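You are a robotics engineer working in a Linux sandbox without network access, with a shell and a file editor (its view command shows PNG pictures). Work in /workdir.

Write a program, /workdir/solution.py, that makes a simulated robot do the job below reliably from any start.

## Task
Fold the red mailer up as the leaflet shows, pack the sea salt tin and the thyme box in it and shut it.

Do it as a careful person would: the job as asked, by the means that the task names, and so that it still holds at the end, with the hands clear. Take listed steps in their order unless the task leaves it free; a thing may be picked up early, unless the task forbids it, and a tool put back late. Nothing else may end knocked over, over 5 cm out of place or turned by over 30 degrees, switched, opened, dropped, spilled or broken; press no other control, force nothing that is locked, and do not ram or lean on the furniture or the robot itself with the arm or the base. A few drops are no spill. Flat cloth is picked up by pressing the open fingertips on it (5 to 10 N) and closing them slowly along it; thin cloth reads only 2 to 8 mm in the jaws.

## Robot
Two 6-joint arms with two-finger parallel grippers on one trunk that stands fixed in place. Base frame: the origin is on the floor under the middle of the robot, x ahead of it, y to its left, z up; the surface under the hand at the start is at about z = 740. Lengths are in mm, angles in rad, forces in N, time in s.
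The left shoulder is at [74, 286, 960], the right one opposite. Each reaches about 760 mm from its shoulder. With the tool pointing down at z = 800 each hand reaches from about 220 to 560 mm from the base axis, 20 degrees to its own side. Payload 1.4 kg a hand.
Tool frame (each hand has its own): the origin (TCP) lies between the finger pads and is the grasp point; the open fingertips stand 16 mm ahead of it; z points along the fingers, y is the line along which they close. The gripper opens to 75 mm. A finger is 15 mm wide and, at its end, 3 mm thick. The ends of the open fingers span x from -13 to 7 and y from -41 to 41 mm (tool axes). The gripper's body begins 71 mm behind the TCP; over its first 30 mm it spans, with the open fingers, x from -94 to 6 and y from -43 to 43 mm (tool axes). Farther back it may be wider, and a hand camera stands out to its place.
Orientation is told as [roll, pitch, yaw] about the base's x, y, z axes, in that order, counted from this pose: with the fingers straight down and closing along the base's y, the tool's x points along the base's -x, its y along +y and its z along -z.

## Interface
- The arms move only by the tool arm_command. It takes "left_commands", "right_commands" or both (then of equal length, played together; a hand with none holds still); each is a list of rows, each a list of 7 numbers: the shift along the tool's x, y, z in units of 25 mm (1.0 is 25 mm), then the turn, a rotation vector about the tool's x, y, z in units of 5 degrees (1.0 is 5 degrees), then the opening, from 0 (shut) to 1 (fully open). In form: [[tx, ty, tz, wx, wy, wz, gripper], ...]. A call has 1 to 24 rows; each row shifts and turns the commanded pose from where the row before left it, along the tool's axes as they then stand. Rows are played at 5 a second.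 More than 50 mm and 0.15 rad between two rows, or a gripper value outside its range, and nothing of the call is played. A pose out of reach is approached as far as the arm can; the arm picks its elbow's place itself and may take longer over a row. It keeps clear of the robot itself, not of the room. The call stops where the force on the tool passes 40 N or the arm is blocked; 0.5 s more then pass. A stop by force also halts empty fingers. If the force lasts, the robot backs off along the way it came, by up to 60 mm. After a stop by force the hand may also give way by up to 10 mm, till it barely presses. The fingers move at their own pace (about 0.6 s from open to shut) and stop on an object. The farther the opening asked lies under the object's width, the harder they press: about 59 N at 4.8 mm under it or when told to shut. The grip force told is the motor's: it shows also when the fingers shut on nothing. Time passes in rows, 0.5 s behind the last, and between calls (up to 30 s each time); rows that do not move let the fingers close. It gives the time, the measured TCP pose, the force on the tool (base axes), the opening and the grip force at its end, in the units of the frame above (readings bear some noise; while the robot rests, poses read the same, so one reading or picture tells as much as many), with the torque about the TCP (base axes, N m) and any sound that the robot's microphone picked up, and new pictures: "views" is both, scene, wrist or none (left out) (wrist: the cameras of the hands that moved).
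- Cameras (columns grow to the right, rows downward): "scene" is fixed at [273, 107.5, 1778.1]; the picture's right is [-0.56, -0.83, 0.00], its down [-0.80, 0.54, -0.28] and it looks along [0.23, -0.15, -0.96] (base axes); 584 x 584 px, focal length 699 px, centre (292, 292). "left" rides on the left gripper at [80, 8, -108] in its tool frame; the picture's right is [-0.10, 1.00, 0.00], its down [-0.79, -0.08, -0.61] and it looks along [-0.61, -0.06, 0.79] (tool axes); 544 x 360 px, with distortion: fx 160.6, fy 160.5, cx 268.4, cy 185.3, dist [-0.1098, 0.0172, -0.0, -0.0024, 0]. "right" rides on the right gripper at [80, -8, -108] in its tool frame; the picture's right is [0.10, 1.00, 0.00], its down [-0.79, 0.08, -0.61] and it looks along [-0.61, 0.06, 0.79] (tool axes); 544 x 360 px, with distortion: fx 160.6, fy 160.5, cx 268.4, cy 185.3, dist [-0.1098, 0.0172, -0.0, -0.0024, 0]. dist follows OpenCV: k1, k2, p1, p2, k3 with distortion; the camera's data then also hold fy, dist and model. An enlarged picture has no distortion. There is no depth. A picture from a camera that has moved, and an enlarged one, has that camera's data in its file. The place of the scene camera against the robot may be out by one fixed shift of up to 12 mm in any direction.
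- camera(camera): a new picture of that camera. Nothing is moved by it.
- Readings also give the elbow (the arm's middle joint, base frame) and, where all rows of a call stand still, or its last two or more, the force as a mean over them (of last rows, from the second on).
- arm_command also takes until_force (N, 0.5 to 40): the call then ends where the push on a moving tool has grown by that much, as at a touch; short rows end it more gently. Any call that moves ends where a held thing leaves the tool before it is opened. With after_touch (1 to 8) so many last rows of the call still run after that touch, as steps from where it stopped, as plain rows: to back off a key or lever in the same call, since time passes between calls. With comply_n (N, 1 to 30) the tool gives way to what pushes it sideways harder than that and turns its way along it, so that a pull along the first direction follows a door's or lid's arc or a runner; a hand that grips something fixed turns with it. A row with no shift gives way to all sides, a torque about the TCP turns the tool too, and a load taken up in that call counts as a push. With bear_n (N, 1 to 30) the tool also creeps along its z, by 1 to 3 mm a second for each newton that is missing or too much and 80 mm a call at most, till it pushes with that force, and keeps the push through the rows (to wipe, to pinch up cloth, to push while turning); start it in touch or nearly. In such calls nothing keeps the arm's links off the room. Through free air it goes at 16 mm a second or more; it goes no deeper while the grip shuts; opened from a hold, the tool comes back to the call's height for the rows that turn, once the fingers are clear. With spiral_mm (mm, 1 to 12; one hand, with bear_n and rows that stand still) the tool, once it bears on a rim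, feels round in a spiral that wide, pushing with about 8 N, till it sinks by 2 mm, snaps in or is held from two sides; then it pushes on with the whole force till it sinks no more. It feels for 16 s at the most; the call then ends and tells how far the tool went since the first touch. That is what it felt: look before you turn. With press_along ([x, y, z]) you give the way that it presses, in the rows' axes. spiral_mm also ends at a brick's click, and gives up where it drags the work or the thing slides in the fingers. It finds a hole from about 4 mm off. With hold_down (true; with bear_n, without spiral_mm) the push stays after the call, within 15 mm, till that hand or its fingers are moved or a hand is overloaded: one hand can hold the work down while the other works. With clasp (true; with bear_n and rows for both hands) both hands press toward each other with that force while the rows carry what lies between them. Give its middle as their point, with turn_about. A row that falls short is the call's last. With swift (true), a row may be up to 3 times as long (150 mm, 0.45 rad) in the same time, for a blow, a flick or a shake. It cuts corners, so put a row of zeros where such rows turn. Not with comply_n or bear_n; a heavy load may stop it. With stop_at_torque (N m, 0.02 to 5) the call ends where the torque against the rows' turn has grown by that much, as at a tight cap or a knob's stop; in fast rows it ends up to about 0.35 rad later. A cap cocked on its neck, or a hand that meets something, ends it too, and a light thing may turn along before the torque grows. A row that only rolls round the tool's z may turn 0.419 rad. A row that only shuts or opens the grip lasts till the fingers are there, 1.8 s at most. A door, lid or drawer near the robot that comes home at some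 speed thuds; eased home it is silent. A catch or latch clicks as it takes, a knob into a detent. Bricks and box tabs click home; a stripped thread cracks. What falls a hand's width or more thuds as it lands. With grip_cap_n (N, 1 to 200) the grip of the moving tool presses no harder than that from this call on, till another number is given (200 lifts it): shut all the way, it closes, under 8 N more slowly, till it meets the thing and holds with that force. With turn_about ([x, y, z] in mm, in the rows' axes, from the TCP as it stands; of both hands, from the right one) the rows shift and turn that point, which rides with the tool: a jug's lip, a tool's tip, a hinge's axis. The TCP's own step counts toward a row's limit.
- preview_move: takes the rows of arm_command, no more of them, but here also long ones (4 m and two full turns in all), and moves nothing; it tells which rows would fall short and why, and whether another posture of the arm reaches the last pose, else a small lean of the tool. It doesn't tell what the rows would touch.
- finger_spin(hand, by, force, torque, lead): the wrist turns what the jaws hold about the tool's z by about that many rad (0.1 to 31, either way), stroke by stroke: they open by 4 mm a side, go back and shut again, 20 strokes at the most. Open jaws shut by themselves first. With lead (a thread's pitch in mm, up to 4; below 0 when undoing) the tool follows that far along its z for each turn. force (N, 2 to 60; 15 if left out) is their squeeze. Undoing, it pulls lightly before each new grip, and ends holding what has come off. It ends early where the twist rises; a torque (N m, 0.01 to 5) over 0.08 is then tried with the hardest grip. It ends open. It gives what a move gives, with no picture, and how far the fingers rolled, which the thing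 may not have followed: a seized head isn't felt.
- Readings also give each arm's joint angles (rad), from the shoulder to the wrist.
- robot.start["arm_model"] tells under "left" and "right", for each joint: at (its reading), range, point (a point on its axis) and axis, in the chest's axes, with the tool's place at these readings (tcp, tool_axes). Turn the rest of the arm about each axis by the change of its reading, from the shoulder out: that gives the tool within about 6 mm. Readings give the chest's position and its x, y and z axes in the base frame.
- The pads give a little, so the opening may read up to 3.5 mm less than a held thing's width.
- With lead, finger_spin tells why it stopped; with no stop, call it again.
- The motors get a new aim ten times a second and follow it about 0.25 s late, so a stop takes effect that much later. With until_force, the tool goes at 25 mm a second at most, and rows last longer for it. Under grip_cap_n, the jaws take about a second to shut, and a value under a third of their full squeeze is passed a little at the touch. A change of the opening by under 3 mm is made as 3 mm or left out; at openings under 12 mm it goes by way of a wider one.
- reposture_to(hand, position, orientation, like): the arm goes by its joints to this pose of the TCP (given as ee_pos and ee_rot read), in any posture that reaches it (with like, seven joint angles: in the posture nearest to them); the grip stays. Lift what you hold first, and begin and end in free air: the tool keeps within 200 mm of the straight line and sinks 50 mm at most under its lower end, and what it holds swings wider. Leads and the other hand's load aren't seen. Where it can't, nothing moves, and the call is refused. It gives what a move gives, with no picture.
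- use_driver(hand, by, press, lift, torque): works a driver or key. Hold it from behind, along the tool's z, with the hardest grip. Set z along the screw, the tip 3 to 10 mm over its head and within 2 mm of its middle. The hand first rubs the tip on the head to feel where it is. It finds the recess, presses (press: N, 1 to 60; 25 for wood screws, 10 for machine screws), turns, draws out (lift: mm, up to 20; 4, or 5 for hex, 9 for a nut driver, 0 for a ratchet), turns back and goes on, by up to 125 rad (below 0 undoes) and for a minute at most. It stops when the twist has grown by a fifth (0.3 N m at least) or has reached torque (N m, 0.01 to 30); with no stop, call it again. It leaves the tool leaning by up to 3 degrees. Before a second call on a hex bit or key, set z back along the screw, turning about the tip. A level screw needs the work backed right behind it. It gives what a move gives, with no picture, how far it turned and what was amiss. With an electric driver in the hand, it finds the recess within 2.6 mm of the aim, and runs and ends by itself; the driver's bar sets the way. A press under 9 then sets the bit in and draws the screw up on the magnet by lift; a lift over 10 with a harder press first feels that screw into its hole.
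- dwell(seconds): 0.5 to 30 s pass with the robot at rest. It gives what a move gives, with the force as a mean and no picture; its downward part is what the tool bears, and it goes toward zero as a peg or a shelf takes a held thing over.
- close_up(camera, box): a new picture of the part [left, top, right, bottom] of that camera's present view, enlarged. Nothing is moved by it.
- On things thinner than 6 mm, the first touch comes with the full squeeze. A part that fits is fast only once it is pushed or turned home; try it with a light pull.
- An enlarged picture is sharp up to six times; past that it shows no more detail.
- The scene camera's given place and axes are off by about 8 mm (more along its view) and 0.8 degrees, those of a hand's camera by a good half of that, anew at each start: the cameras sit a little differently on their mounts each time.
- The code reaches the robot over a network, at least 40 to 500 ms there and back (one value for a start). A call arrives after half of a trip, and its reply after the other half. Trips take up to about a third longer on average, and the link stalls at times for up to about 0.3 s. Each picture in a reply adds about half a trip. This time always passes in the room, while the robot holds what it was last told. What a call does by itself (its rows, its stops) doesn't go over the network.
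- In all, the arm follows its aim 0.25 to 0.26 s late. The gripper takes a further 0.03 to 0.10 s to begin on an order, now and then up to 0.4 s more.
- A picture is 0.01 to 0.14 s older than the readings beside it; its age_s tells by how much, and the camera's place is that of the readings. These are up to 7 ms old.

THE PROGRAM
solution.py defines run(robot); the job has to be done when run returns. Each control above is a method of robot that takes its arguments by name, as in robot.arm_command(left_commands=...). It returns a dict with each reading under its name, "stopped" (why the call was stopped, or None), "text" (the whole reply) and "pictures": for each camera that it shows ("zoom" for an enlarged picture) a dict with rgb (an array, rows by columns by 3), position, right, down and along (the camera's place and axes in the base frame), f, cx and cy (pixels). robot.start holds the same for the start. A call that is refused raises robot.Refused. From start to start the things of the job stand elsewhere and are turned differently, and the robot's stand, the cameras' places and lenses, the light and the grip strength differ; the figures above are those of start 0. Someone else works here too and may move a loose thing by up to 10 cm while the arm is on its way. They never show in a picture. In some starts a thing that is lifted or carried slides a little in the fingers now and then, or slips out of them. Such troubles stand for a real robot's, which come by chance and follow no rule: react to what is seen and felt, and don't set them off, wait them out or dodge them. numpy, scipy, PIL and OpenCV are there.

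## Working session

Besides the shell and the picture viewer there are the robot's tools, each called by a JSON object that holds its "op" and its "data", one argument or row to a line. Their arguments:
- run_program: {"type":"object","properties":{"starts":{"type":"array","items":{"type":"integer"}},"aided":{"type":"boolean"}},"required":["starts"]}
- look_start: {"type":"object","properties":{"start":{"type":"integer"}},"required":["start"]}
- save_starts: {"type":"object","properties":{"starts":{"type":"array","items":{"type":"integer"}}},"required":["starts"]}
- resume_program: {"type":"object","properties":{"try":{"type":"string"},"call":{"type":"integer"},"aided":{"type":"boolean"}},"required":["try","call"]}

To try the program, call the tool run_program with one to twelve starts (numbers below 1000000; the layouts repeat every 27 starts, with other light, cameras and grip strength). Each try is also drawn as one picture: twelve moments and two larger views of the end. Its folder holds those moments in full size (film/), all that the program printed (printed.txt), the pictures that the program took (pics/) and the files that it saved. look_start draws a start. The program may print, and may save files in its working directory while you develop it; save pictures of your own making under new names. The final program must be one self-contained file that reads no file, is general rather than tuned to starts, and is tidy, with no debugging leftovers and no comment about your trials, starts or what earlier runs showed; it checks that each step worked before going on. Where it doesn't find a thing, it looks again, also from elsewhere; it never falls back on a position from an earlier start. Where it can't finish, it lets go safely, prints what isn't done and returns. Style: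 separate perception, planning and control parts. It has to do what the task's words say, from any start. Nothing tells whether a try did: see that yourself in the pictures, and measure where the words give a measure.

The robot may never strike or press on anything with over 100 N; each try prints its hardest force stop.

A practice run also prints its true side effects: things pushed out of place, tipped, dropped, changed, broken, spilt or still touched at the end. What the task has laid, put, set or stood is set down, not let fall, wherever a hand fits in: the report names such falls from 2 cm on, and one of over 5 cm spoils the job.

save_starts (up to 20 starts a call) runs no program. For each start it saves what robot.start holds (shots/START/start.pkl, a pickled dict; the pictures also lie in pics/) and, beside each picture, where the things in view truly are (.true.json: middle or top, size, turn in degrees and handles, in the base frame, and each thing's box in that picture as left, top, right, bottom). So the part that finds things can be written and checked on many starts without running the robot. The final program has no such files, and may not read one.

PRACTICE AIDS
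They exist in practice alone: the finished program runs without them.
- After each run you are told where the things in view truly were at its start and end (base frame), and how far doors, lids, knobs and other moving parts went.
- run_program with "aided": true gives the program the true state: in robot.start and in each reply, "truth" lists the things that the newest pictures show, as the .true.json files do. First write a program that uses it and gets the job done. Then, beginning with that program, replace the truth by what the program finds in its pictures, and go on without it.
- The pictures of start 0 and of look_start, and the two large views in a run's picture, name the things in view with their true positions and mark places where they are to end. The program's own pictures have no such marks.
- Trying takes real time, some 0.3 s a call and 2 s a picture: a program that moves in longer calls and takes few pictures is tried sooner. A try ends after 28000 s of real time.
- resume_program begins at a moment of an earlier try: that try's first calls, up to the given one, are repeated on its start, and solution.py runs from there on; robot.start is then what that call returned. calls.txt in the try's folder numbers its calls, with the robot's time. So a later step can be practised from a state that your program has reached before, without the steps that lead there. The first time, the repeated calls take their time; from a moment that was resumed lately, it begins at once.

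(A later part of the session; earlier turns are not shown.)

```bash
cd /workdir && cat src/kin.py src/blank.py src/arm.py src/ctl.py
```

```text
import collections
import contextlib
import functools
import itertools
import re

import cv2
import numpy as np
from scipy.spatial import ConvexHull
from scipy.spatial.transform import Rotation

# ---------------------------------------------------------------- geometry

X, Y, Z = np.eye(3)


def unit(v):
    v = np.asarray(v, float)
    return v / np.sqrt((v * v).sum(-1, keepdims=True) + 1e-18)


def sincos(degrees):
    return np.sin(np.radians(degrees)), np.cos(np.radians(degrees))


def rotvec(v):
    """Rotation matrix of a rotation vector."""
    x, y, z = v
    angle = np.sqrt(x * x + y * y + z * z)
    if angle < 1e-12:
        return np.eye(3)
    k = np.array([[0, -z, y], [z, 0, -x], [-y, x, 0]]) / angle
    return np.eye(3) + np.sin(angle) * k + (1 - np.cos(angle)) * k @ k


def rotlog(rot):
    return Rotation.from_matrix(rot).as_rotvec()


def turn(axis, degrees):
    return rotvec(unit(axis) * np.radians(degrees))


def pose(rot=None, pos=(0, 0, 0)):
    out = np.eye(4)
    if rot is not None:
        out[:3, :3] = rot
    out[:3, 3] = pos
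    return out


def shift(vector):
    return pose(None, vector)


def inverse(p):
    return pose(p[:3, :3].T, -p[:3, :3].T @ p[:3, 3])


def apply(p, points):
    return np.asarray(points, float) @ p[:3, :3].T + p[:3, 3]


def about(point, rot):
    """The pose that turns space by rot about a point."""
    point = np.asarray(point, float)
    return pose(rot, point - rot @ point)


def corners(low, high):
    return np.array(list(itertools.product(*zip(low, high))), float)


TOOL_DOWN = np.diag([-1.0, 1.0, -1.0])


def read_pose(reply, side):
    rot = Rotation.from_euler('xyz', reply[side + '_ee_rot']).as_matrix() @ TOOL_DOWN
    return pose(rot, reply[side + '_ee_pos'])


class Kinematics:
    """Forward and closed-form inverse kinematics of one arm."""

    USED = [0, 1, 3, 4, 5, 6]

    def __init__(self, model, chest):
        self.at = np.array(model['at'])[self.USED]
        self.range = np.array(model['range'])[self.USED]
        self.points = np.array(model['point'])[self.USED] + chest
        self.axes = np.array(model['axis'])[self.USED]
        self.tool = pose(Rotation.from_matrix(np.array(model['tool_axes']).T).as_matrix(),
                         np.array(model['tcp']) + chest)
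        upright = np.array([0, 0, 0, 0, np.pi / 2, 0])
        self.tool, self.points, self.axes = self.chain(upright)
        self.at = upright
        base, shoulder, elbow, pitch, yaw, roll = self.points
        self.base = np.array([base[0], base[1], shoulder[2]])
        self.offset = shoulder[0] - base[0]
        self.upper = np.linalg.norm(elbow - shoulder)
        self.fore = np.linalg.norm(pitch - elbow)
        self.crook = np.arctan2(pitch[0] - elbow[0], pitch[2] - elbow[2])
        self.link = yaw[2] - pitch[2]
        self.wrist = apply(inverse(self.tool), [roll[0], roll[1], yaw[2]])

    def chain(self, q):
        """Tool pose, and each joint's point and axis, at joint angles q."""
        total, points, axes = np.eye(4), [], []
        for point, axis, change in zip(self.points, self.axes, q - self.at):
            points.append(apply(total, point))
            axes.append(total[:3, :3] @ axis)
            total = total @ about(point, rotvec(unit(axis) * change))
        return total @ self.tool, np.array(points), np.array(axes)

    def forward(self, q):
        return self.chain(q)[0]

    def solve(self, tool):
        """Joint angles for a tool pose, and the least room (rad) left to any limit."""
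        wrist = apply(tool, self.wrist) - self.base
        heading = np.arctan2(wrist[1], wrist[0])
        radial = np.array([np.cos(heading), np.sin(heading), 0])
        across = np.array([-radial[1], radial[0], 0])
        along = tool[:3, 2]
        pitch = np.arctan2(along @ radial, along[2]) % (2 * np.pi)
        out = np.hypot(wrist[0], wrist[1]) - self.offset - self.link * np.sin(pitch)
        up = wrist[2] - self.link * np.cos(pitch)
        cosine = (out ** 2 + up ** 2 - self.upper ** 2 - self.fore ** 2) / (2 * self.upper * self.fore)
        bend = np.arccos(np.clip(cosine, -1, 1))
        q = np.zeros(6)
        q[0] = heading * np.sign(self.axes[0][2])
        q[1] = np.arctan2(out, up) - np.arctan2(self.fore * np.sin(bend), self.upper + self.fore * np.cos(bend))
        q[2] = bend - self.crook
        q[3] = pitch - q[1] - q[2]
        q[4] = np.pi / 2 - np.arcsin(np.clip(along @ across, -1, 1)) * np.sign(self.axes[4][0])
        rest = self.forward(q)[:3, :3].T @ tool[:3, :3]
        q[5] = np.arctan2(rest[1, 0], rest[0, 0]) * np.sign(self.axes[5][2])
        room = min((q - self.range[:, 0]).min(), (self.range[:, 1] - q).min(), bend if cosine < 1 else 1 - cosine)
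        return q, room


# ---------------------------------------------------------------- the mailer
# Mailer frame: origin under the middle of its floor, u to the right, v toward the lid, w up.

COUNTER = 740.0
BOARD = 3.0
HALF_DEPTH = 52.5

# name: (parent, point on the crease, direction of the crease, outline), all in the flat blank.
CENTRAL = {
    'floor': (None, None, None, [(88.2, -52.5), (88.2, 52.5)]),
    'front': ('floor', (0, -52.5), (-1, 0), [(0, -101.6), (6, -103.4), (9.7, -107.3), (11, -112.5),
                                            (85, -112.5), (85, -52.5)]),
    'back': ('floor', (0, 52.5), (1, 0), [(85, 52.5), (85, 113.6)]),
    'lid': ('back', (0, 113.6), (1, 0), [(77, 113.6), (77, 215.2)]),
    'tuck': ('lid', (0, 215.2), (1, 0), [(72.1, 215.2), (72.1, 247.6), (70.5, 255.5), (66.3, 262.2),
                                        (58.4, 267.6), (50.2, 269.2)]),
}
LATERAL = {
    'outer': ('floor', (88.2, 0), (0, -1), [(88.2, -52.3), (93.3, -53.7), (149.3, -53.7), (149.3, 53.7),
                                           (93.3, 53.7), (88.2, 52.3)]),
    'top': ('outer', (149.3, 0), (0, -1), [(149.3, -49.4), (156, -49.1), (156, 49.1), (149.3, 49.4)]),
    'inner': ('top', (156, 0), (0, -1), [(156, -49.1), (214, -46.4), (214, 46.4), (156, 49.1)]),
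    'front_ear': ('front', (85, 0), (0, -1), [(85, -110.6), (107.3, -109.3), (132.6, -94.9), (132.6, -59.6),
                                             (128.8, -55.8), (85, -55.8)]),
    'back_ear': ('back', (85, 0), (0, -1), [(85, 55.8), (128.8, 55.8), (132.6, 59.6), (132.6, 94.9),
                                           (107.3, 109.3), (85, 110.6)]),
    'wing': ('lid', (77, 0), (0, -1), [(77, 116.3), (85.5, 117.4), (94.3, 121), (103.3, 127.4), (110.8, 134.6),
                                      (120, 146), (128.1, 158.4), (128.1, 189.5), (77, 208)]),
}


def all_panels():
    """Both halves of the blank; the panels of the sides are named (name, -1) and (name, 1)."""
    panels = {}
    for name, (parent, point, axis, half) in CENTRAL.items():
        outline = half + [(-u, v) for u, v in half[::-1] if u]
        panels[name] = (parent, point, axis, np.array(outline, float))
    for name, (parent, point, axis, outline) in LATERAL.items():
        for s in (-1, 1):
            panels[name, s] = (parent if parent in CENTRAL else (parent, s), (s * point[0], 0), (0, s * axis[1]),
                               np.array([(s * u, v) for u, v in outline[::s]], float))
    return panels


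PANELS = all_panels()
HINGES = list(PANELS)[1:]
FREEDOMS = ['x', 'y', 'lift', 'yaw', 'tip', 'roll'] + HINGES
FLAT = dict.fromkeys(FREEDOMS, 0.0)


def place(x, y, yaw):
    return pose(turn(Z, yaw), [x, y, COUNTER])


def footing(state):
    return place(state['x'], state['y'], state['yaw'])


def frame(state):
    """The pose of the mailer's floor. A half-made mailer may tip about its back or front crease."""
    tilt = rotvec(np.radians([-state['tip'], state['roll'], 0]))
    return footing(state) @ shift(state['lift'] * Z) @ about(np.copysign(HALF_DEPTH, state['tip']) * Y, tilt)


def panel_poses(angles):
    """For each panel the pose that takes it from the flat blank to its folded place (angles in degrees)."""
    poses = {'floor': np.eye(4)}
    for name in HINGES:
        parent, point, axis, _ = PANELS[name]
        poses[name] = poses[parent] @ about((*point, BOARD / 2), turn((*axis, 0), angles.get(name, 0)))
    return poses


def border_points(spacing=5):
    """Points round all panels of the blank: panel number, place, outward normal, and whether on a cut edge."""
    rows = []
    outlines = [panel[3].astype(np.float32) for panel in PANELS.values()]
    for number, outline in enumerate(outlines):
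        for a, b in zip(outline, np.roll(outline, -1, 0)):
            count = int(np.linalg.norm(b - a) / spacing)
            normal = unit([b[1] - a[1], a[0] - b[0]])
            for point in a + np.outer(np.arange(count) + 0.5, b - a) / max(count, 1):
                cut = all(cv2.pointPolygonTest(other, tuple(point + normal), False) < 0 for other in outlines)
                on_tab = abs(point[0]) > 213 and 14 < abs(point[1]) < 40
                if not on_tab:
                    rows.append((number, (*point, BOARD / 2), (*normal, 0), cut))
    return [np.array(column) for column in zip(*rows)]


def hangs_on(name, hinge):
    return name is not None and (name == hinge or hangs_on(PANELS[name][0], hinge))


# An item's frame: origin under its middle, y along its length. Its hue weighs red, green and blue.
Item = collections.namedtuple('Item', 'name side width length label hue')
ITEMS = [Item('sea salt tin', -1, 52, 84, (42, 73), (-1, 0, 1)),
         Item('thyme box', 1, 48, 90, (39, 79), (-0.8, 1.2, -0.4))]
ITEM_HEIGHT = 18.0


# ---------------------------------------------------------------- model of an arm

TIP = np.array([0, 0, 16.0])
STROKE = 75.0
STIFFNESS = np.array([80, 80, 80, 10, 10, 10.0])            # N m per rad
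FRICTION = np.array([0.6, 0.4, 0.48, 0.16, 0.16, 0.145])    # N m
FRICTION_SHARE = np.array([0.15, 0.176, 0.176, 0.06, 0.1, 0.1])
DROOP = np.array([0, 0.67, 0.2, 0, 0, 0])                   # mrad per N m of the arm's weight
STAND_EDGE, STAND_LEVEL, STAND_HALF = 159.0, 832.0, 38.0    # the beam that the arms stand on, with a margin
FINGER = np.array([(x, y, z) for z, back, thick in ((17, -6, 4), (-25, -50, 18), (-48, -92, 28), (-71, -92, 28))
                   for x in (back, 8) for y in (-1, thick)], float)
HAND = [corners((-94, -48, -101), (6, 48, -66)), corners((-80, -36, -200), (-8, 36, -101)),
        corners((0, -12, -138), (70, 12, -115)), corners((60, -26, -138), (104, 26, -96))]
BALL = unit(np.vstack([corners((-1, -1, -1), (1, 1, 1)), np.eye(3), -np.eye(3)]))


def camera_pose(picture):
    axes = np.transpose([picture['right'], picture['down'], picture['along']])
    return pose(Rotation.from_matrix(axes).as_matrix(), picture['position'])


def nudge(errors):
    """A small shift (mm) and turn (mrad) of a camera in its own axes."""
    return pose(rotvec(errors[3:6] / 1000), errors[:3])


def nudge_effects(camera):
    return np.kron(np.diag([1, 0.001]), camera[:3, :3])


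class ArmModel:
    """Where hand and camera truly are, given the motors' angles and the arm's errors."""

    OFFSET, SAG, PLAY, BASE, MOUNT = slice(0, 6), slice(6, 12), slice(12, 18), slice(18, 21), slice(21, 27)
    MEAN = [0] * 6 + [0, 1, 2, 5, 3, 0] + [-3.8, -2, -1, -1, -1.5, -1.3] + [0] * 9
    SPREAD = [25] * 6 + [0.01, 1, 1.5, 4, 4, 1] + [1] * 6 + [5] * 3 + [6] * 3 + [7] * 3

    def __init__(self, side, start):
        self.kin = Kinematics(start['arm_model'][side], np.array([0, 0, round(start['chest position'][2])]))
        self.errors = np.array(self.MEAN, float)
        self.mount = inverse(read_pose(start, side)) @ camera_pose(start['pictures'][side])

    def torques(self, q, force=(0, 0, 0), at=TIP):
        """Joint torques from the arm's weight, and those that make the tool's point push with a force."""
        tool, points, axes = self.kin.chain(q)
        masses = np.array([0, 1.4, 1.0, 0.45, 0.4, 0.7])
        centres = np.vstack([(points[:4] + points[1:5]) / 2, points[5], apply(tool, [-40, 0, -90])])
        beyond = np.triu(np.tile(masses, (6, 1)))
        moments = (beyond @ centres - beyond.sum(1)[:, None] * points) / 1000
        weight = -9.81 * (moments[:, 1] * axes[:, 0] - moments[:, 0] * axes[:, 1])
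        return weight, np.cross(axes, (apply(tool, at) - points) / 1000) @ np.asarray(force, float)

    def bend(self, load, sense, errors):
        return (errors[self.OFFSET] + errors[self.SAG] * load + errors[self.PLAY] * sense) / 1000

    def true_pose(self, motors, sense, force=(0, 0, 0), at=TIP):
        weight, push = self.torques(motors, force, at)
        q = motors + self.bend(weight - push, sense, self.errors)
        return shift(self.errors[self.BASE]) @ self.kin.forward(q)

    def camera(self, motors, sense, force, at):
        """The camera's true pose, and how each error shifts (3 rows) and turns (3 rows) it."""
        load = np.subtract(*self.torques(motors, force, at))
        tool, points, axes = self.kin.chain(motors + self.bend(load, sense, self.errors))
        camera = tool @ self.mount @ nudge(self.errors[self.MOUNT])
        joints = np.vstack([np.cross(axes, camera[:3, 3] - points).T, axes.T]) / 1000
        effects = np.hstack([joints, joints * load, joints * sense, np.eye(6, 3), nudge_effects(camera)])
        return shift(self.errors[self.BASE]) @ camera, effects

    def solids(self, tool, gap):
        """Convex pieces that enclose hand and arm."""
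        points = self.kin.chain(self.joints(tool)[0])[1] + self.errors[self.BASE]
        finger = FINGER + gap / 2 * Y
        return ([apply(tool, part) for part in (finger, finger * (1, -1, 1), *HAND)]
                + [np.vstack([a + 52 * BALL, b + 52 * BALL]) for a, b in zip(points[1:4], points[2:5])])

    def joints(self, tool):
        return self.kin.solve(shift(-self.errors[self.BASE]) @ tool)

    def nearest(self, tool, at):
        """Joint angles for a pose; where the wrist is at its limit, the hand turns a little about its point."""
        for _ in range(6):
            q = self.joints(tool)[0]
            excess = (q - q.clip(*(self.kin.range + (0.08, -0.08)).T))[3:]
            if np.abs(excess).max() < 0.005:
                break
            tool = about(apply(tool, at), rotvec(-0.8 * excess @ self.kin.chain(q)[2][3:])) @ tool
        return q

    def ease(self, tool):
        """The room (rad) that the joints have left at a pose, or less if it is too near the stand."""
        q, room = self.joints(tool)
        return min(room, 0.5 - (self.off_the_stand(q) - self.kin.forward(q))[0, 3] / 10)

    def order(self, q, sense, force, at):
        """The motor angles to ask for, so that the links come to rest at q and push with the force."""
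        weight, push = self.torques(q, force, at)
        friction = FRICTION + FRICTION_SHARE * np.abs(weight - push)
        motors = q - self.bend(weight - push, sense, self.errors) - DROOP * weight / 1000
        return (motors + (push + friction * sense) / STIFFNESS).clip(*(self.kin.range + (0.02, -0.02)).T)

    def off_the_stand(self, q):
        """The tool pose at q, moved ahead as far as wrist, hand and camera need to clear the robot's stand."""
        tool, points, _ = self.kin.chain(q)
        centres = np.vstack([points[3:5], apply(tool, [(-44, 0, -85), (86, 0, -122)])])
        radii = np.array([54, 64, 74, 32.0])
        height = np.maximum(0, np.abs(centres[:, 2] - STAND_LEVEL) - STAND_HALF)
        reach = np.sqrt(np.maximum(0, radii ** 2 - height ** 2)) - 3 * np.maximum(0, height - radii)
        return shift(X * max(0, (STAND_EDGE + reach - centres[:, 0]).max())) @ tool


# ---------------------------------------------------------------- control

class Trouble(Exception):
    """Something did not go as planned."""


def steps_between(a, b, length, angle):
    return int(max(np.linalg.norm(a[:3, 3] - b[:3, 3]) / length,
                   np.linalg.norm(rotlog(a[:3, :3].T @ b[:3, :3])) / angle)) + 1


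def pace(a, b, count):
    """The shares of a move at which its rows end: even, but shorter as the hand comes down to the counter."""
    top, bottom = apply(a, TIP)[2] - COUNTER, apply(b, TIP)[2] - COUNTER
    shares = [0.0]
    while shares[-1] < 1 - 1e-6:
        height = top + (bottom - top) * shares[-1]
        shares.append(shares[-1] + min(1 / count, max(4, height / 4) / max(top - bottom, 1)))
    return np.array(shares[1:]) / shares[-1]


def within_limits(poses, plan):
    """The plan with each step that is too long for one row cut up."""
    out = []
    for step in plan:
        count = max(steps_between(a, b, 47, 0.145) for a, (b, _) in zip(poses, step))
        out += [[(blend(a, b, k / count), gap) for a, (b, gap) in zip(poses, step)] for k in range(1, count)] + [step]
        poses = [b for b, _ in step]
    return out


class Arm:
    """Turns true poses and forces of one hand into rows, making up for the joints' friction and softness."""

    def __init__(self, side, start):
        self.side = side
        self.model = ArmModel(side, start)
        self.rows = []
        self.sense = np.zeros(6)
        self.force, self.at = np.zeros(3), TIP
        self.gap = STROKE
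        self.read(start)
        self.restart()

    def read(self, reply):
        self.reading = read_pose(reply, self.side)
        self.motors = self.model.kin.solve(self.reading)[0]
        self.width = reply[self.side + '_finger_gap']
        self.felt = np.array(reply[self.side + '_wrist_force'])

    def restart(self):
        """Go on from the measured pose, as the robot does after a stop."""
        self.command = self.reading
        self.sense, self.trim, self.force = np.zeros(6), np.zeros(6), np.zeros(3)
        self.aim = self.pose

    @property
    def pose(self):
        return self.model.true_pose(self.motors, self.sense, self.force, self.at)

    def to(self, goal=None, gap=None, force=(0, 0, 0), at=TIP, step=30.0, rows=1):
        """Queue a straight move; gap and force change evenly along it, or at once if it is to have no rows."""
        goal = self.aim if goal is None else goal
        gap = self.gap if gap is None else gap
        force, at = np.asarray(force, float), np.asarray(at, float)
        last = self.model.nearest(self.aim, self.at)
        for share in pace(self.aim, goal, max(rows, steps_between(self.aim, goal, step, 0.11))) if rows else ():
            q = self.model.nearest(blend(self.aim, goal, share, at), at)
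            self.sense = np.clip(self.sense + (q - last) * 700, -1, 1)
            self.trim = self.trim * np.exp(-np.abs(q - last).max() / 0.3)
            last = q
            order = self.model.order(q, self.sense, self.force + (force - self.force) * share,
                                     self.at + (at - self.at) * share)
            self.queue(self.model.off_the_stand(order + self.trim), self.gap + (gap - self.gap) * share)
        self.aim, self.gap, self.force, self.at = goal, gap, force, at
        return self

    def queue(self, command, gap):
        self.rows.append((command, gap))

    def row(self, command, gap):
        """The robot's row from the pose last asked for to the next."""
        change = inverse(self.command) @ command
        self.command = command
        return [*(change[:3, 3] / 25).tolist(), *(np.degrees(rotlog(change[:3, :3])) / 5).tolist(),
                float(np.clip(gap / STROKE, 0, 1))]

    def miss(self):
        """How far the tool's working point is from its aim."""
        return apply(self.pose, self.at) - apply(self.aim, self.at)

    def correct(self, gain=0.8):
        """Queue a row that takes up what the joints lack of the aim."""
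        q = self.model.nearest(self.aim, self.at)
        lack = q - self.model.joints(self.pose)[0]
        turning = (lack * self.sense < 0.7 * np.abs(lack)) & (np.abs(lack) > 0.004)
        self.sense = np.where(turning, 0.85 * np.sign(lack), self.sense)
        self.trim = self.trim + lack * np.where(turning, 0.4 * gain, gain)
        return self.to(force=self.force, at=self.at)


class Rig:
    """Both arms and the link to the robot."""

    def __init__(self, robot):
        self.robot = robot
        self.arms = {-1: Arm('left', robot.start), 1: Arm('right', robot.start)}
        self.clicks = 0

    def play(self, **options):
        """Send the queued moves of both arms together."""
        busy = [arm for arm in self.arms.values() if arm.rows]
        count = max((len(arm.rows) for arm in busy), default=0)
        plan = [[arm.rows[min(k, len(arm.rows) - 1)] for arm in busy] for k in range(count)]
        for arm in busy:
            arm.rows = []
        while plan:
            plan = within_limits([arm.command for arm in busy], plan)
            rows = {arm.side + '_commands': [arm.row(*step[n]) for step in plan[:24]] for n, arm in enumerate(busy)}
            reply = self.ask('arm_command', **rows, **options)
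            stop = reply['stopped'] or ('a pose was out of reach' if 'out of reach' in reply['text'] else '')
            slip = re.search(r'row (\d+).*left the tool', stop)
            if stop and not slip:
                for arm in busy:
                    arm.restart()
                raise Trouble(stop)
            for arm in busy if slip else ():
                arm.command = arm.reading
            plan = plan[min(int(slip[1]), len(plan) - 1) if slip else 24:]

    def ask(self, control, **arguments):
        """Call one of the robot's controls, and note the readings and sounds that come back."""
        try:
            reply = getattr(self.robot, control)(**arguments)
        except self.robot.Refused as refusal:
            raise Trouble(refusal) from None
        self.clicks += sum(line.count('click') for line in reply['text'].splitlines() if line.startswith('heard'))
        for arm in self.arms.values():
            if arm.side + '_ee_pos' in reply:
                arm.read(reply)
        return reply

    def settle(self, *arms, within=1.5, tries=4):
        """Play, then correct until the hands are at their aims."""
        self.play()
        for _ in range(tries):
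            off = [arm.correct() for arm in arms if np.linalg.norm(arm.miss()) > within]
            if not off:
                break
            self.play()
```

```bash
cd /workdir && cat src/see.py src/see2.py src/eyes.py; cat dev/h.py; cat res.sh mk.sh lg.py
```

```text
# ---------------------------------------------------------------- perception

RED = 0.2
BORDER_PANEL, BORDER_POINT, BORDER_NORMAL, BORDER_CUT = border_points()
MOVED_BY = np.array([[key not in PANELS or hangs_on(name, key) for key in FREEDOMS] for name in PANELS])
SIDES = [ConvexHull(panel[3]).equations for panel in PANELS.values()]


def project(lens, local):
    """Pixels of points given in a camera's axes."""
    x, y = np.moveaxis(local[..., :2] / np.maximum(local[..., 2:], 3), -1, 0)
    if 'dist' in lens:
        k1, k2, p1, p2, _ = lens['dist']
        square = np.minimum(x * x + y * y, 9)
        scale = 1 + k1 * square + k2 * square ** 2 + np.clip(2 * p1 * y + 2 * p2 * x, -0.1, 0.1)
        x, y = x * scale + p2 * square, y * scale + p1 * square
    return np.stack([lens['cx'] + lens['f'] * x, lens['cy'] + lens.get('fy', lens['f']) * y], -1) - 0.5


def sample(image, pixels):
    """An image at a table of pixels; zero outside it."""
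    pixels = np.clip(pixels, -9, 9999).astype(np.float32)
    return cv2.remap(image, pixels[..., 0], pixels[..., 1], cv2.INTER_LINEAR)


def paint(mask, pixels, value=1):
    hull = cv2.convexHull(np.round(np.clip(pixels, -2e4, 2e4) * 8).astype(np.int32))
    cv2.fillConvexPoly(mask, hull, value, cv2.LINE_8, 3)


class View:
    """A picture, the place of its camera, and which part of it the robot does not hide."""

    SHRINK = 3

    def __init__(self, name, picture, locate, solids):
        self.name, self.lens, self.locate = name, picture, locate
        self.pose = locate()[0]
        self.rgb = cv2.GaussianBlur(picture['rgb'].astype(np.float32), (0, 0), 0.7)
        r, g, b = np.moveaxis(self.rgb, -1, 0)
        self.red = (r - 2 * g + b) / (r + g + 40)
        self.clear = np.ones_like(r)
        for solid in solids:
            local = apply(inverse(self.pose), solid)
            if np.linalg.norm(local.mean(0)) > 60 and local[:, 2].max() > 10:
                paint(self.clear, project(picture, local), 0)
        self.clear = cv2.erode(self.clear, np.ones((7, 7)), borderValue=0)
        vote = np.where(self.red > RED, 1, -self.clear).astype(np.float32)
        self.vote = cv2.resize(vote, None, fx=1 / self.SHRINK, fy=1 / self.SHRINK, interpolation=cv2.INTER_AREA)

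    def pixels(self, points):
        return project(self.lens, apply(inverse(self.pose), points))

    def colours(self, points):
        """Logarithms of red, green and blue at a table of points; nan where the view does not show them."""
        pixels = self.pixels(points)
        seen = (sample(self.clear, pixels) > 0.9) & ((points - self.pose[:3, 3]) @ self.pose[:3, 2] > 20)
        return np.where(seen[..., None], np.log(sample(self.rgb, pixels) + 12), np.nan)


def climb(score, start, steps, rounds):
    """Pattern search: better the entries of a dict one at a time, with steps that halve each round."""
    best, top = dict(start), score(start)
    for level in range(rounds):
        for _ in range(4):
            before = top
            for key, sign in itertools.product(steps, (1, -1)):
                while (value := score(trial := {**best, key: best[key] + sign * steps[key] / 2 ** level})) > top:
                    best, top = trial, value
            if top == before:
                break
    return best, top


@functools.lru_cache(8)
def folded_corners(angles):
    poses = panel_poses(dict(zip(HINGES, angles)))
    parts = [apply(poses[name], np.insert(panel[3], 2, BOARD / 2, 1)) for name, panel in PANELS.items()]
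    return np.vstack(parts), np.cumsum([len(part) for part in parts])[:-1]


def footprint(state):
    """The corners of each panel in the base frame."""
    points, cuts = folded_corners(tuple(state[name] for name in HINGES))
    return np.split(apply(frame(state), points), cuts)


def silhouette(view, state):
    points, cuts = folded_corners(tuple(state[name] for name in HINGES))
    mask = np.zeros_like(view.vote)
    for part in np.split((view.pixels(apply(frame(state), points)) + 0.5) / view.SHRINK - 0.5, cuts):
        paint(mask, part)
    return mask


def overlap(views, state):
    """Red pixels, less others, inside the outline that the mailer would have."""
    return sum(float(np.vdot(silhouette(view, state), view.vote)) for view in views)


def search_mailer(views, state):
    """The place on the counter, and the turn, at which a mailer folded like this matches the views best."""
    score = functools.partial(overlap, views)
    seeds = [max(({**state, 'x': x, 'y': y, 'yaw': yaw} for x in range(280, 600, 60) for y in range(-270, 300, 60)),
                 key=score) for yaw in range(-180, 180, 20)]
    return max((climb(score, seed, {'x': 24, 'y': 24, 'yaw': 8}, 3) for seed in sorted(seeds, key=score)[-5:]),
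               key=lambda found: found[1])[0]


def first_hit(eye, targets, poses):
    """For rays from the eye: how far before each target the first panel is met; minus infinity for none."""
    share = np.full(len(targets), np.inf)
    for panel, sides in zip(poses, SIDES):
        back = inverse(panel)
        start, ray = apply(back, eye), (targets - eye) @ back[:3, :3].T
        along = (BOARD / 2 - start[2]) / (ray[:, 2] + 1e-9)
        inside = ((start + along[:, None] * ray)[:, :2] @ sides[:, :2].T + sides[:, 2]).max(1) < 0.5
        share = np.where(inside & (along > 0), np.minimum(share, along), share)
    return (1 - share) * np.linalg.norm(targets - eye, axis=1)


def red_borders(view, poses):
    """Points at which the view should show red ending: their panel numbers, places and outward directions."""
    eye, rots = view.pose[:3, 3], poses[BORDER_PANEL, :3, :3]
    points = np.einsum('nij,nj->ni', rots, BORDER_POINT) + poses[BORDER_PANEL, :3, 3]
    normals, faces, sight = np.einsum('nij,nj->ni', rots, BORDER_NORMAL), rots[:, :, 2], unit(eye - points)
    aspect = (faces * sight).sum(1)
    facing = np.sign(aspect)[:, None]
    outward = unit(np.cross(np.cross(faces, normals), sight)) * facing
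    points = points + BOARD / 2 * np.where(BORDER_CUT[:, None], faces * facing, outward)
    shows_cut = BORDER_CUT & ((normals * sight).sum(1) > 0.55)
    beside = first_hit(eye, points + 3 * outward, poses)
    seen = (first_hit(eye, points, poses) < 2) & np.where(shows_cut, beside < -4, np.isinf(beside))
    seen &= np.abs(aspect) > 0.1
    seen &= (sample(view.clear, view.pixels(points)[None])[0] > 0.9) & ((points - eye) @ view.pose[:3, 2] > 30)
    return BORDER_PANEL[seen], points[seen], outward[seen]


def border_offsets(view, points, outward, reach):
    """How far (mm) outside each point the red really ends, nan if not within reach, and the size of a pixel there."""
    grain = 1 / np.linalg.norm(view.pixels(points + outward) - view.pixels(points), axis=1).clip(0.2)
    scale = np.maximum(1, grain)
    steps = np.arange(-reach - 1.5, reach + 1.6, 0.5)
    pixels = view.pixels(points[:, None] + steps[:, None] * (outward * scale[:, None])[:, None])
    red, clear = sample(view.red, pixels) - RED, sample(view.clear, pixels)
    inner, outer = red[:, 3:-3], red[:, 4:-2]
    ends = (inner > 0) & (outer <= 0) & (red[:, :-6] > 0) & (red[:, 6:] < -0.04) & (clear[:, 6:] > 0.9)
    places = np.where(ends, steps[3:-3] + 0.5 * inner / np.maximum(inner - outer, 1e-6), np.inf)
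    nearest = places[np.arange(len(places)), np.abs(places).argmin(1)]
    return np.where(np.isinf(nearest), np.nan, nearest * scale), grain


def freedom_twists(state, poses):
    """For each freedom of the mailer, the velocity at the base's origin and the spin that one unit of it gives."""
    pivot = apply(poses[0], np.copysign(HALF_DEPTH, state['tip']) * Y)
    axles = [((state['x'], state['y'], 0), Z), (pivot, -poses[0, :3, 0]), (pivot, poses[0, :3, 1])]
    axles += [(apply(panel, (*PANELS[name][1], BOARD / 2)), panel[:3, :2] @ PANELS[name][2])
              for name, panel in zip(HINGES, poses[1:])]
    return np.vstack([np.eye(3, 6), np.radians([[*np.cross(point, axis), *axis] for point, axis in axles])])


def fit_mailer(views, state, prior, spreads, reaches, unknown=None):
    """Gauss-Newton fit of the mailer's borders to the views.

    Each view may be a little off. unknown maps camera names to (errors, spreads) that are fitted too, in place.
    Gives the state, and for each view how many points of the border were found and how many were sought.
    """
    unknown = unknown or {}
    jitter = [0.4] * 3 + [1.2] * 3 + [0.5] if unknown else [0.8] * 3 + [2.0] * 3 + [0.4]
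    values = {'mailer': np.array([state[key] for key in FREEDOMS], float)}
    means, widths = [[prior[key] for key in FREEDOMS]], [[spreads[key] for key in FREEDOMS]]
    for view in views:
        values[view] = np.zeros(7)
        means.append(np.zeros(7))
        widths.append([0.3] * 6 + [0.5] if view.name == 'scene' else jitter)
    for name, (errors, spread) in unknown.items():
        values[name] = errors
        means.append(errors.copy())
        widths.append(spread)
    means, weights = np.concatenate(means), 1 / np.concatenate(widths) ** 2
    slots = dict(zip(values, np.split(np.arange(len(means)), np.cumsum([len(part) for part in values.values()]))))
    for reach in reaches:
        state = dict(zip(FREEDOMS, values['mailer']))
        poses = frame(state) @ np.array(list(panel_poses(state).values()))
        twists = freedom_twists(state, poses)
        matrix, pull = np.diag(weights), weights * (means - np.concatenate(list(values.values())))
        tally = np.zeros((len(views), 2))
        for number, view in enumerate(views):
            camera, effects = view.locate()
            view.pose = camera @ nudge(values[view])
            panels, points, outward = red_borders(view, poses)
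            if not len(points):
                continue
            offsets, grain = border_offsets(view, points, outward, reach)
            offsets -= values[view][6] * grain
            noise = np.hypot(0.3 + reach / 6, grain / 2)
            trust = np.nan_to_num(1 / (1 + (offsets / noise / 2) ** 2) ** 2) / noise ** 2
            by_mailer = np.hstack([outward, np.cross(points, outward)]) @ twists.T * MOVED_BY[panels]
            by_camera = -np.hstack([outward, np.cross(points - camera[:3, 3], outward)])
            columns = [by_mailer, by_camera @ nudge_effects(camera), grain[:, None]]
            used = [*slots['mailer'], *slots[view]]
            if view.name in unknown:
                columns.append(by_camera @ effects)
                used += list(slots[view.name])
            slopes = np.hstack(columns)
            matrix[np.ix_(used, used)] += slopes.T @ (slopes * trust[:, None])
            pull[used] += slopes.T @ (trust * np.nan_to_num(offsets))
            tally[number] = (np.abs(offsets) < 2 * noise).sum(), len(offsets)
        change = np.linalg.solve(matrix, pull)
        for key, part in values.items():
            part += change[slots[key]]
    return dict(zip(FREEDOMS, values['mailer'])), tally


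def track_mailer(views, last, expected, locked, radius=0):
    """The mailer's state, from the last one, the changes expected since and the creases that are locked.

    It is sought within a radius of where it should be. Gives None if the views do not bear the result out.
    """
    guess = {**last, **expected, **locked}
    loose = [key for key in HINGES if key in expected and key not in locked]
    steps = {key: step for key, step in dict(x=8, y=8, yaw=4, tip=4, back=6, lid=6).items() if key not in locked}

    def score(state):
        return overlap(views, state) - 0.5 * sum(abs(state[key] - guess[key]) for key in HINGES)

    def improve(state):
        offsets = range(-radius, radius + 1, 40)
        state = max(({**state, 'x': state['x'] + x, 'y': state['y'] + y} for x in offsets for y in offsets), key=score)
        for _ in range(2):
            state = climb(score, state, steps, 2)[0]
            for key in loose:
                state = max([state] + [{**state, key: angle} for angle in range(-20, 151, 10)], key=score)
        return climb(score, state, {**steps, **dict.fromkeys(loose, 8)}, 3)[0]

    state = max((improve({**{key: guess[key] + share * (last[key] - guess[key]) for key in guess}, **locked})
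                 for share in ((0, 0.5, 1) if expected else (0,))), key=score)
    spreads = {**dict.fromkeys(FREEDOMS, 3), 'x': 8, 'y': 8, **dict.fromkeys([*locked, 'lift', 'roll', 'tip'], 0.3)}
    prior = {**state, 'lift': 0, 'roll': 0, 'tip': 0}
    if abs(state['tip']) > 2:
        spreads['tip'], spreads['roll'], prior['tip'] = 4, 1, state['tip']
    state, tally = fit_mailer(views, state, prior, spreads, (8, 6, 4, 3, 2, 2))
    found, sought = tally.sum(0)
    return state if found > max(60, 0.65 * sought) else None


def ground(cell, height):
    """A table of points at a height over the counter and its surroundings."""
    return np.stack(np.meshgrid(np.arange(100, 900, cell), np.arange(-640, 640, cell), COUNTER + height,
                                indexing='ij'), -1)[:, :, 0]


CELL = 4
MAP = ground(CELL, 0)


def mosaic(views, points):
    """The views' median colour at the points, each view's counted from the counter's own; zero where none sees."""
    counter = ground(20, 0)[12:28, 14:50]
    layers = []
    for view in views:
        colours = view.colours(counter).reshape(-1, 3)
        colours = colours[colours[:, 0] - colours[:, 1] < 0.3]
        if len(colours) > 20:
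            layers.append(view.colours(points) - np.median(colours, 0))
    return np.ma.median(np.ma.masked_invalid(layers or [np.nan * points]), 0).filled(0).astype(np.float32)


def label_border(item):
    """Points along the four sides of an item's label, and their outward normals."""
    half, along = np.array([*item.label, 0]) / 2, np.linspace(-0.85, 0.85, 12)[:, None]
    normals = np.array([X, Y, -X, -Y])[:, None]
    return (normals + along * np.cross(Z, normals)) * half + ITEM_HEIGHT * Z, normals


def label_contrast(views, item, where, widths):
    """For each side of the label, how clearly the views show it brighter than its rim (1 at best)."""
    points, normals = label_border(item)
    steps = np.hstack([np.repeat(normals * width, points.shape[1], 1) for width in widths])
    points = np.tile(points, (1, len(widths), 1))
    pairs = apply(where, np.vstack([points - steps, points + steps]))
    contrast = np.hstack([np.zeros((4, 4))]
                         + [np.subtract(*np.split(view.colours(pairs)[..., 0], 2)) for view in views])
    return np.nansum(np.tanh(2 * contrast), 1) / np.isfinite(contrast).sum(1)


def fit_item(views, item, where, steps):
    """The pose near a guess at which the item's label shows best, and how clearly it does."""
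    def moved(change):
        return where @ pose(turn(Z, change.get('yaw', 0)) @ turn(X, change.get('pitch', 0)),
                            [change.get(key, 0) for key in 'xyz'])

    def clarity(change, widths=(0.7, 1.5, 2.5)):
        return label_contrast(views, item, moved(change), widths).mean()

    grid = [{**dict.fromkeys(steps, 0), 'x': x * steps['x'], 'y': y * steps['y']}
            for x in range(-4, 5) for y in range(-5, 6)]
    seeds = sorted(grid, key=functools.partial(clarity, widths=(2, 3, 4)))[-4:]
    change, best = max((climb(clarity, seed, steps, 4) for seed in seeds), key=lambda found: found[1])
    return moved(change), best


def search_item(view, item):
    """The pose on the counter at which a view best shows a label with a rim of the item's colour, and how well."""
    points = ground(2.5, ITEM_HEIGHT)
    colours = mosaic([view], points)
    hue = colours @ np.float32(item.hue)
    patch = np.stack(np.mgrid[-55:56:2.5, -55:56:2.5, 0:1], -1)[:, :, 0]
    found = []
    for yaw in range(0, 180, 6):
        local = (patch @ turn(Z, yaw))[..., :2]
        beyond = np.dstack([local, -local]) - np.tile(item.label, 2) / 2
        rim, margin = np.abs(beyond.max(2) - 2.5) < 2, np.abs(beyond.max(2) + 3) < 2
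        sides = [(rim & part, margin & part) for part in np.moveaxis(beyond == beyond.max(2, keepdims=True), 2, 0)]
        contrast = np.min([cv2.filter2D(colours[..., 0], -1, b / b.sum() - a / a.sum()) for a, b in sides], 0)
        tint = np.minimum(cv2.filter2D(hue, -1, rim / rim.sum()),
                          cv2.filter2D(hue, -1, rim / rim.sum() - margin / margin.sum()))
        match = np.minimum(contrast, 3 * tint)
        found.append((place(*points.reshape(-1, 3)[match.argmax(), :2], yaw), match.max()))
    return max(found, key=lambda pair: pair[1])


def cell_of(points):
    cells = np.round((points[:, :2] - MAP[0, 0, :2]) / CELL).astype(int)
    return tuple(cells.clip(0, np.subtract(MAP.shape[:2], 1)).T)


def cover(points, margin=0):
    """The cells of the map within a margin of the points' convex hull."""
    mask = np.ones(MAP.shape[:2], np.uint8)
    paint(mask, (points[:, 1::-1] - MAP[0, 0, 1::-1]) / CELL, 0)
    return room_from(mask == 0) <= margin


def room_from(mask):
    """For each cell of the map, the distance to the nearest cell of the mask."""
    return CELL * cv2.distanceTransform(np.uint8(~mask), cv2.DIST_L2, 5)


def map_counter(views, state, places):
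    """The x of the counter's near edge, and the cells taken by things that are no part of the job."""
    colours = cv2.medianBlur(mosaic(views, MAP), 5)
    light = colours.mean(2)
    coloured = np.ptp(colours, axis=2) > 0.25
    profile = np.median(light[:, 60:-60], 1)[:90]
    edge = MAP[2 + np.argmax(profile[4:] - profile[:-4]), 0, 0]
    taken = (cv2.morphologyEx(light.clip(0), cv2.MORPH_TOPHAT, np.ones((41, 1))) > 0.17) | coloured
    taken &= MAP[..., 0] > edge + 16
    for outline in footprint(state):
        taken &= ~cover(outline, 12)
    for where in places:
        taken &= ~cover(where[None, :3, 3], 80)
    count, labels = cv2.connectedComponents(np.uint8(taken))
    return edge, taken & (np.bincount(labels[coloured], minlength=count)[labels] > 30)


class Eyes:
    """Takes pictures, and knows where each camera truly is."""

    SCENE_SPREAD = [7] * 3 + [12] * 3

    def __init__(self, rig):
        self.rig = rig
        self.hands = {arm.side: arm for arm in rig.arms.values()}
        self.lenses = rig.robot.start['pictures']
        self.scene_errors = np.zeros(6)

    def locate_scene(self):
        camera = camera_pose(self.lenses['scene']) @ nudge(self.scene_errors)
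        return camera, nudge_effects(camera)

    def locator(self, name, picture=None):
        if name == 'scene':
            return self.locate_scene
        arm = self.hands[name]
        motors = arm.model.kin.solve(camera_pose(picture) @ inverse(arm.model.mount))[0] if picture else arm.motors
        return functools.partial(arm.model.camera, motors, arm.sense, arm.force, arm.at)

    def view(self, name, points=None):
        """A whole picture, or a close-up of some points; None if these are out of the camera's sight."""
        self.rig.play()
        if points is None:
            picture = self.rig.ask('camera', camera=name)['pictures'][name]
        else:
            size = np.array(self.lenses[name]['rgb'].shape[1::-1])
            pixels = project(self.lenses[name], apply(inverse(self.locator(name)()[0]), points))
            low, high = np.clip(pixels.min(0) - 15, 0, size), np.clip(pixels.max(0) + 15, 0, size)
            if (high - low).min() < 35:
                return None
            picture = self.rig.ask('close_up', camera=name, box=[int(n) for n in (*low, *high)])['pictures']['zoom']
        solids = [solid for arm in self.hands.values() for solid in arm.model.solids(arm.pose, arm.width)]
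        return View(name, picture, self.locator(name, picture), solids)

    def views(self, points=None, *sides):
        """What the scene camera and the cameras of the hands, or of one, show."""
        names = ['scene'] + [self.rig.arms[s].side for s in sides or self.rig.arms]
        return [view for name in names if (view := self.view(name, points))]

    def calibrate(self, views):
        """Fit the errors of arms and cameras to views of the flat blank. Gives its state, if all views agree."""
        unknown = {'scene': (self.scene_errors, self.SCENE_SPREAD),
                   **{name: (arm.model.errors, arm.model.SPREAD) for name, arm in self.hands.items()}}
        before = [errors.copy() for errors, _ in unknown.values()]
        guess = search_mailer(views[:3], FLAT)
        spreads = {**dict.fromkeys(FREEDOMS, 0.01), 'x': 30, 'y': 30, 'yaw': 10, **dict.fromkeys(HINGES, 0.1)}
        state, tally = fit_mailer(views, guess, guess, spreads, (40, 30, 24, 16, 10, 6, 4, 3, 2, 2), unknown)
        if (tally[:, 0] + 10 > 0.55 * tally[:, 1]).all() and tally[:, 0].sum() > 0.75 * tally[:, 1].sum():
            for arm in self.hands.values():
                arm.aim = arm.pose
            return state
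        for (errors, _), old in zip(unknown.values(), before):
            errors[:] = old
        return None


import pickle,sys,time,traceback,glob,os
np.set_printoptions(precision=1,suppress=True,linewidth=200)
RESUME=None; STOP=99; PROBE=()
SH={k:(k[0]+k[-1] if isinstance(k,str) else 'LR'[k[1]>0]+''.join(w[0] for w in k[0].split('_'))) for k in HINGES}
TN={k:'red mailer '+({'front':'front wall','back':'back wall','lid':'lid','tuck':'tuck flap'}[k] if isinstance(k,str) else ('left ','right ')[k[1]>0]+{'outer':'outer wall','top':'wall top','inner':'inner wall','front_ear':'front ear','back_ear':'back ear','wing':'lid wing'}[k[0]]) for k in HINGES}
class H: n=0; truth={}; fresh=set(); G=None; said={}; clock=0; looks=[]; out=[]; tally=None; step=0; job=None
def log(*a): print('[%d %.0f]'%(H.n,H.clock),*a,file=open('log.txt','a'))
def say(t): H.out.append(t); log('##',t)
def where_():
    f=sys._getframe(1); o=[]
    while f:
        if f.f_code.co_name in Job.__dict__ or f.f_code.co_name in('pick','hold_front','hold_tuck','slide','withdraw','search'): o.append('%s:%d'%(f.f_code.co_name,f.f_lineno-f.f_code.co_firstlineno))
        f=f.f_back
    return o[0] if o else ''
def true_pose(name,turned=0):
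    t=H.truth[name]; return H.G@place(*t['centre'][:2],t['yaw']+turned)
_ask=Rig.ask
def ask(s,c,**k):
    H.n+=1; r=_ask(s,c,**k); H.clock=r.get('clock',H.clock)
    for t in r.get('truth',[]): H.truth[t['name']]=t; H.fresh.add(t['name'])
    for p in r.get('pictures',{}).values(): p['call']=H.n
    if c in('arm_command','dwell'):
        ex=[l[:160] for l in r['text'].split('\n') if not l.startswith(('left_','right_','chest','clock','left joints','right joints','stops so'))]
        R=footing(H.job.state)[:3,:3].T
        log('  ',where_(),*['%s m%d,%d,%d g%.0f F%d,%d,%d'%(a.side[0],*(R@a.miss()).round(),a.width,*(R@a.felt).round()) for a in s.arms.values() if a.side+'_commands' in k],*ex)
        if H.step in PROBE and H.truth:
            M=footing(H.job.state); [H.job.eyes.view(n,apply(M,corners((-90,-90,0),(90,70,170)))) for n in('scene','left')] if not any(a.rows for a in s.arms.values()) else 0
            log('P',' '.join('%s%.0f'%(SH[k],H.truth[TN[k]]['now']) for k in('lid','tuck',('wing',-1),('wing',1))),'@%.0f,%.0f,%.0f'%tuple(spot_of(inverse(M)@true_pose('red mailer')).values()),'tilt%d'%H.truth['red mailer']['tilt'])
    return r
Rig.ask=ask
def dump(v): return dict(name=v.name,lens={k:x for k,x in v.lens.items() if k!='rgb'},clear=cv2.imencode('.png',v.clear.astype('u1'))[1],pose=v.locate()[0])
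_fit=fit_mailer
def fit_mailer(*a): r=_fit(*a); H.tally=r[1]; H.fitted=r[0]; return r
_track=track_mailer
def track_mailer(views,last,expected,*a):
    r=_track(views,last,expected,*a); st=H.fitted; T=None
    s=' '.join('%s%d/%d'%(v.name[0],*t) for v,t in zip(views,H.tally))+' @%.0f,%.0f,%.0f t%.0f'%(st['x'],st['y'],st['yaw'],st['tip'])
    if H.truth:
        E=spot_of(inverse(true_pose('red mailer'))@footing(st)); s+=' e%.1f,%.1f,%.1f T%d'%(E['x'],E['y'],E['yaw'],H.truth['red mailer']['tilt'])
        T={k:H.truth[TN[k]]['now'] for k in HINGES if TN[k] in H.fresh}|spot_of(true_pose('red mailer'))|{'tip':H.truth['red mailer']['tilt']}
    for k in HINGES:
        t=(T or {}).get(k,np.nan)
        if k in expected or abs(t-st[k])>4 or abs(st[k]-last[k])>4 or abs(t-H.said.get(k,0))>4: s+=' %s=%.0f(%.0f)'%(SH[k],st[k],t); H.said[k]=t if t==t else st[k]
    log('LOOK' if r else 'LOST',where_(),s.replace('(nan)','')); H.fresh=set()
    H.looks.append(dict(views=[dump(v) for v in views],last=last,expected=dict(expected),more=a,truth=T,where=where_(),n=H.n,got=r)); return r
_fi=fit_item
def fit_item(views,item,where,steps):
    r=_fi(views,item,where,steps); s='%.0f,%.0f,%.0f %.2f'%(*spot_of(r[0]).values(),r[1])
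    D=inverse(where)@r[0]; s+=' d%s%s'%(D[:3,3],np.degrees(rotlog(D[:3,:3])))
    if item.name in H.truth:
        t=H.truth[item.name]; s+=' e%s tilt%d uv%s'%(apply(r[0],9*Z)-apply(H.G,t['centre']),t.get('tilt',0),apply(inverse(true_pose('red mailer'))@H.G,t['centre']))
    log('ITEM',where_(),item.name[:3],s); H.looks.append(dict(views=[dump(v) for v in views],item=item.side,guess=where,steps=steps,n=H.n)); return r
_cal=Eyes.calibrate
def calibrate(s,views):
    r=_cal(s,views); say('cal%.2f'%(H.tally[:,0].sum()/H.tally[:,1].sum())+('' if r else '!')); log(H.tally.T)
    if r and H.truth: t=H.truth['red mailer']; H.G=footing(r)@inverse(place(*t['centre'][:2],t['yaw'])); log('gauge',footing(r)[:2,3]-t['centre'][:2],r['yaw']-t['yaw'])
    H.looks.append(dict(views=[dump(v)|dict(args=getattr(v.locate,'args',None)) for v in views],cal=r,truth=dict(H.truth),n=H.n)); return r
Eyes.calibrate=calibrate
def save(job):
    job.rig.play()
    pickle.dump(dict(job={k:v for k,v in job.__dict__.items() if k not in('rig','arms','eyes','bench','places','packed','holds')},bench=job.bench and (job.bench.edge,job.bench.taken),places={i.side:p for i,p in job.places.items()},packed=[i.side for i in job.packed],holds=job.holds,
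      arms={k:({n:getattr(a,n) for n in('command','sense','trim','force','at','aim','gap')},a.model.errors) for k,a in job.arms.items()},scene=job.eyes.scene_errors,H=(H.n,H.truth,H.G,H.said)),open('state_%d.pkl'%H.step,'wb'))
def run(robot):
    first=0; t0=time.time()
    if RESUME:
        d=glob.glob('/workdir/runs/%s'%RESUME[0])[0]; first=RESUME[1]; S=pickle.load(open(d+'/state_%d.pkl'%first,'rb'))
        robot.start.update(pickle.load(open(d+'/start.pkl','rb')))
    pickle.dump(dict(robot.start),open('start.pkl','wb')); H.job=job=Job(robot)
    if RESUME:
        job.__dict__.update(S['job']); job.bench=Bench(*S['bench']); job.places={ITEMS[s>0]:p for s,p in S['places'].items()}; job.packed={ITEMS[s>0] for s in S['packed']}; job.holds=S['holds']; job.eyes.scene_errors[:]=S['scene']; H.n,H.truth,H.G,H.said=S['H']
        for k,a in job.arms.items(): a.__dict__.update(S['arms'][k][0]); a.model.errors[:]=S['arms'][k][1]
        job.rig.ask('dwell',seconds=.5); globals().get('PATCH',id)(job)
    try:
        for H.step,(name,check,action) in list(enumerate(job.steps()))[first:STOP]:
            save(job); log('STEP',H.step,name); k=[0]
            def act():
                k[0]+=1
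                if k[0]>1: say('%d#%d'%(H.step,k[0]))
                try: action()
                except Trouble as t:
                    tb=[f for f in traceback.extract_tb(t.__traceback__) if f.name in Job.__dict__ or f.name in('pick','hold_front','hold_tuck')]
                    say('%d!%s:%s'%(H.step,tb[-1].name if tb else '',str(t)[:60])); raise
            job.complete(check,act)
            if H.step==0: b=job.bench; log('bench',b.edge,b.flip[:2,3])
        H.step+=1; save(job); say('DONE')
    except Trouble as t: say('FAILED %d %s'%(H.step,str(t)[:40])); job.withdraw()
    except Exception: say(traceback.format_exc()[-500:])
    pickle.dump(H.looks,open('looks.pkl','wb')); print(' | '.join(H.out),'n=%d'%H.n)
#!/bin/bash
# res.sh run step [python]  -> builds and prints the call to resume at
cd /workdir; echo -e "RESUME=('$1',$2)\n$3" > dev/r.py; ./mk.sh dev/h.py dev/r.py; python3 -c "import pickle;print(pickle.load(open('runs/$1/state_$2.pkl','rb'))['H'][0])"
#!/bin/bash
cd /workdir; cat src/{kin,blank,arm,see,see2,plan,ctl,eyes,job}.py "$@" > solution.py; python3 -c "exec(open('/workdir/solution.py').read())"
#!/usr/bin/env python3
"lg.py run from to [all]"
import sys,re,glob
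s=-1; said={}; d=sorted(glob.glob('/workdir/runs/'+(sys.argv[1] if '_' in sys.argv[1] else '*_start'+sys.argv[1])))[-1]; prev=None; out=[]
for l in open(d+'/log.txt'):
    m=re.match(r'\[(\d+) (\d+)\] (.*)',l)
    if not m: continue
    n,t=m[1],m[3]
    if t.startswith('STEP'): s=int(t.split()[1]); continue
    def f(m):
        v=(int(m[2]),int(m[3] or m[2])); o=said.get(m[1],(0,0))
        if max(abs(v[0]-o[0]),abs(v[1]-o[1]))<=4 or not m[3] and abs(v[0]-o[0])<=4: return ''
        said[m[1]]=v; return m[0] if v[0]!=v[1] else ' %s=%d'%(m[1],v[0])
    t=re.sub(r' (\w+)=(-?\d+)(?:\((-?\d+)\))?',f,t)
    lo,hi=int(sys.argv[2]),int(sys.argv[3])
    if not (lo<=s<=hi if hi<30 else lo<=int(n)<=hi) or t.startswith('  ') and len(sys.argv)<5: continue
    t=re.sub(r' ([slr])(\d+)/(\d+)',lambda m:' %s%d'%(m[1],100*int(m[2])/max(1,int(m[3]))),t)
    t=re.sub(r' t-?[01] ',' ',t); t=re.sub(r' T[01]\b','',t); t=re.sub(r'-?\d+\.\d*(?=[ ,\]]|$)',lambda m:m[0] if re.match(r'0\.\d\d',m[0]) else '%d'%round(float(m[0])),t); t=' '.join(t.replace('LOOK ','L ').replace('[ ','[').split())
    key=t.split()[0]
    if key==prev and ':' in key and 'stop' not in out[-1] and 'heard' not in out[-1] and sys.argv[4:]!=['full']: out.pop()
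    prev=key; out.append(n+' '+t)
print('\n'.join(out))
```

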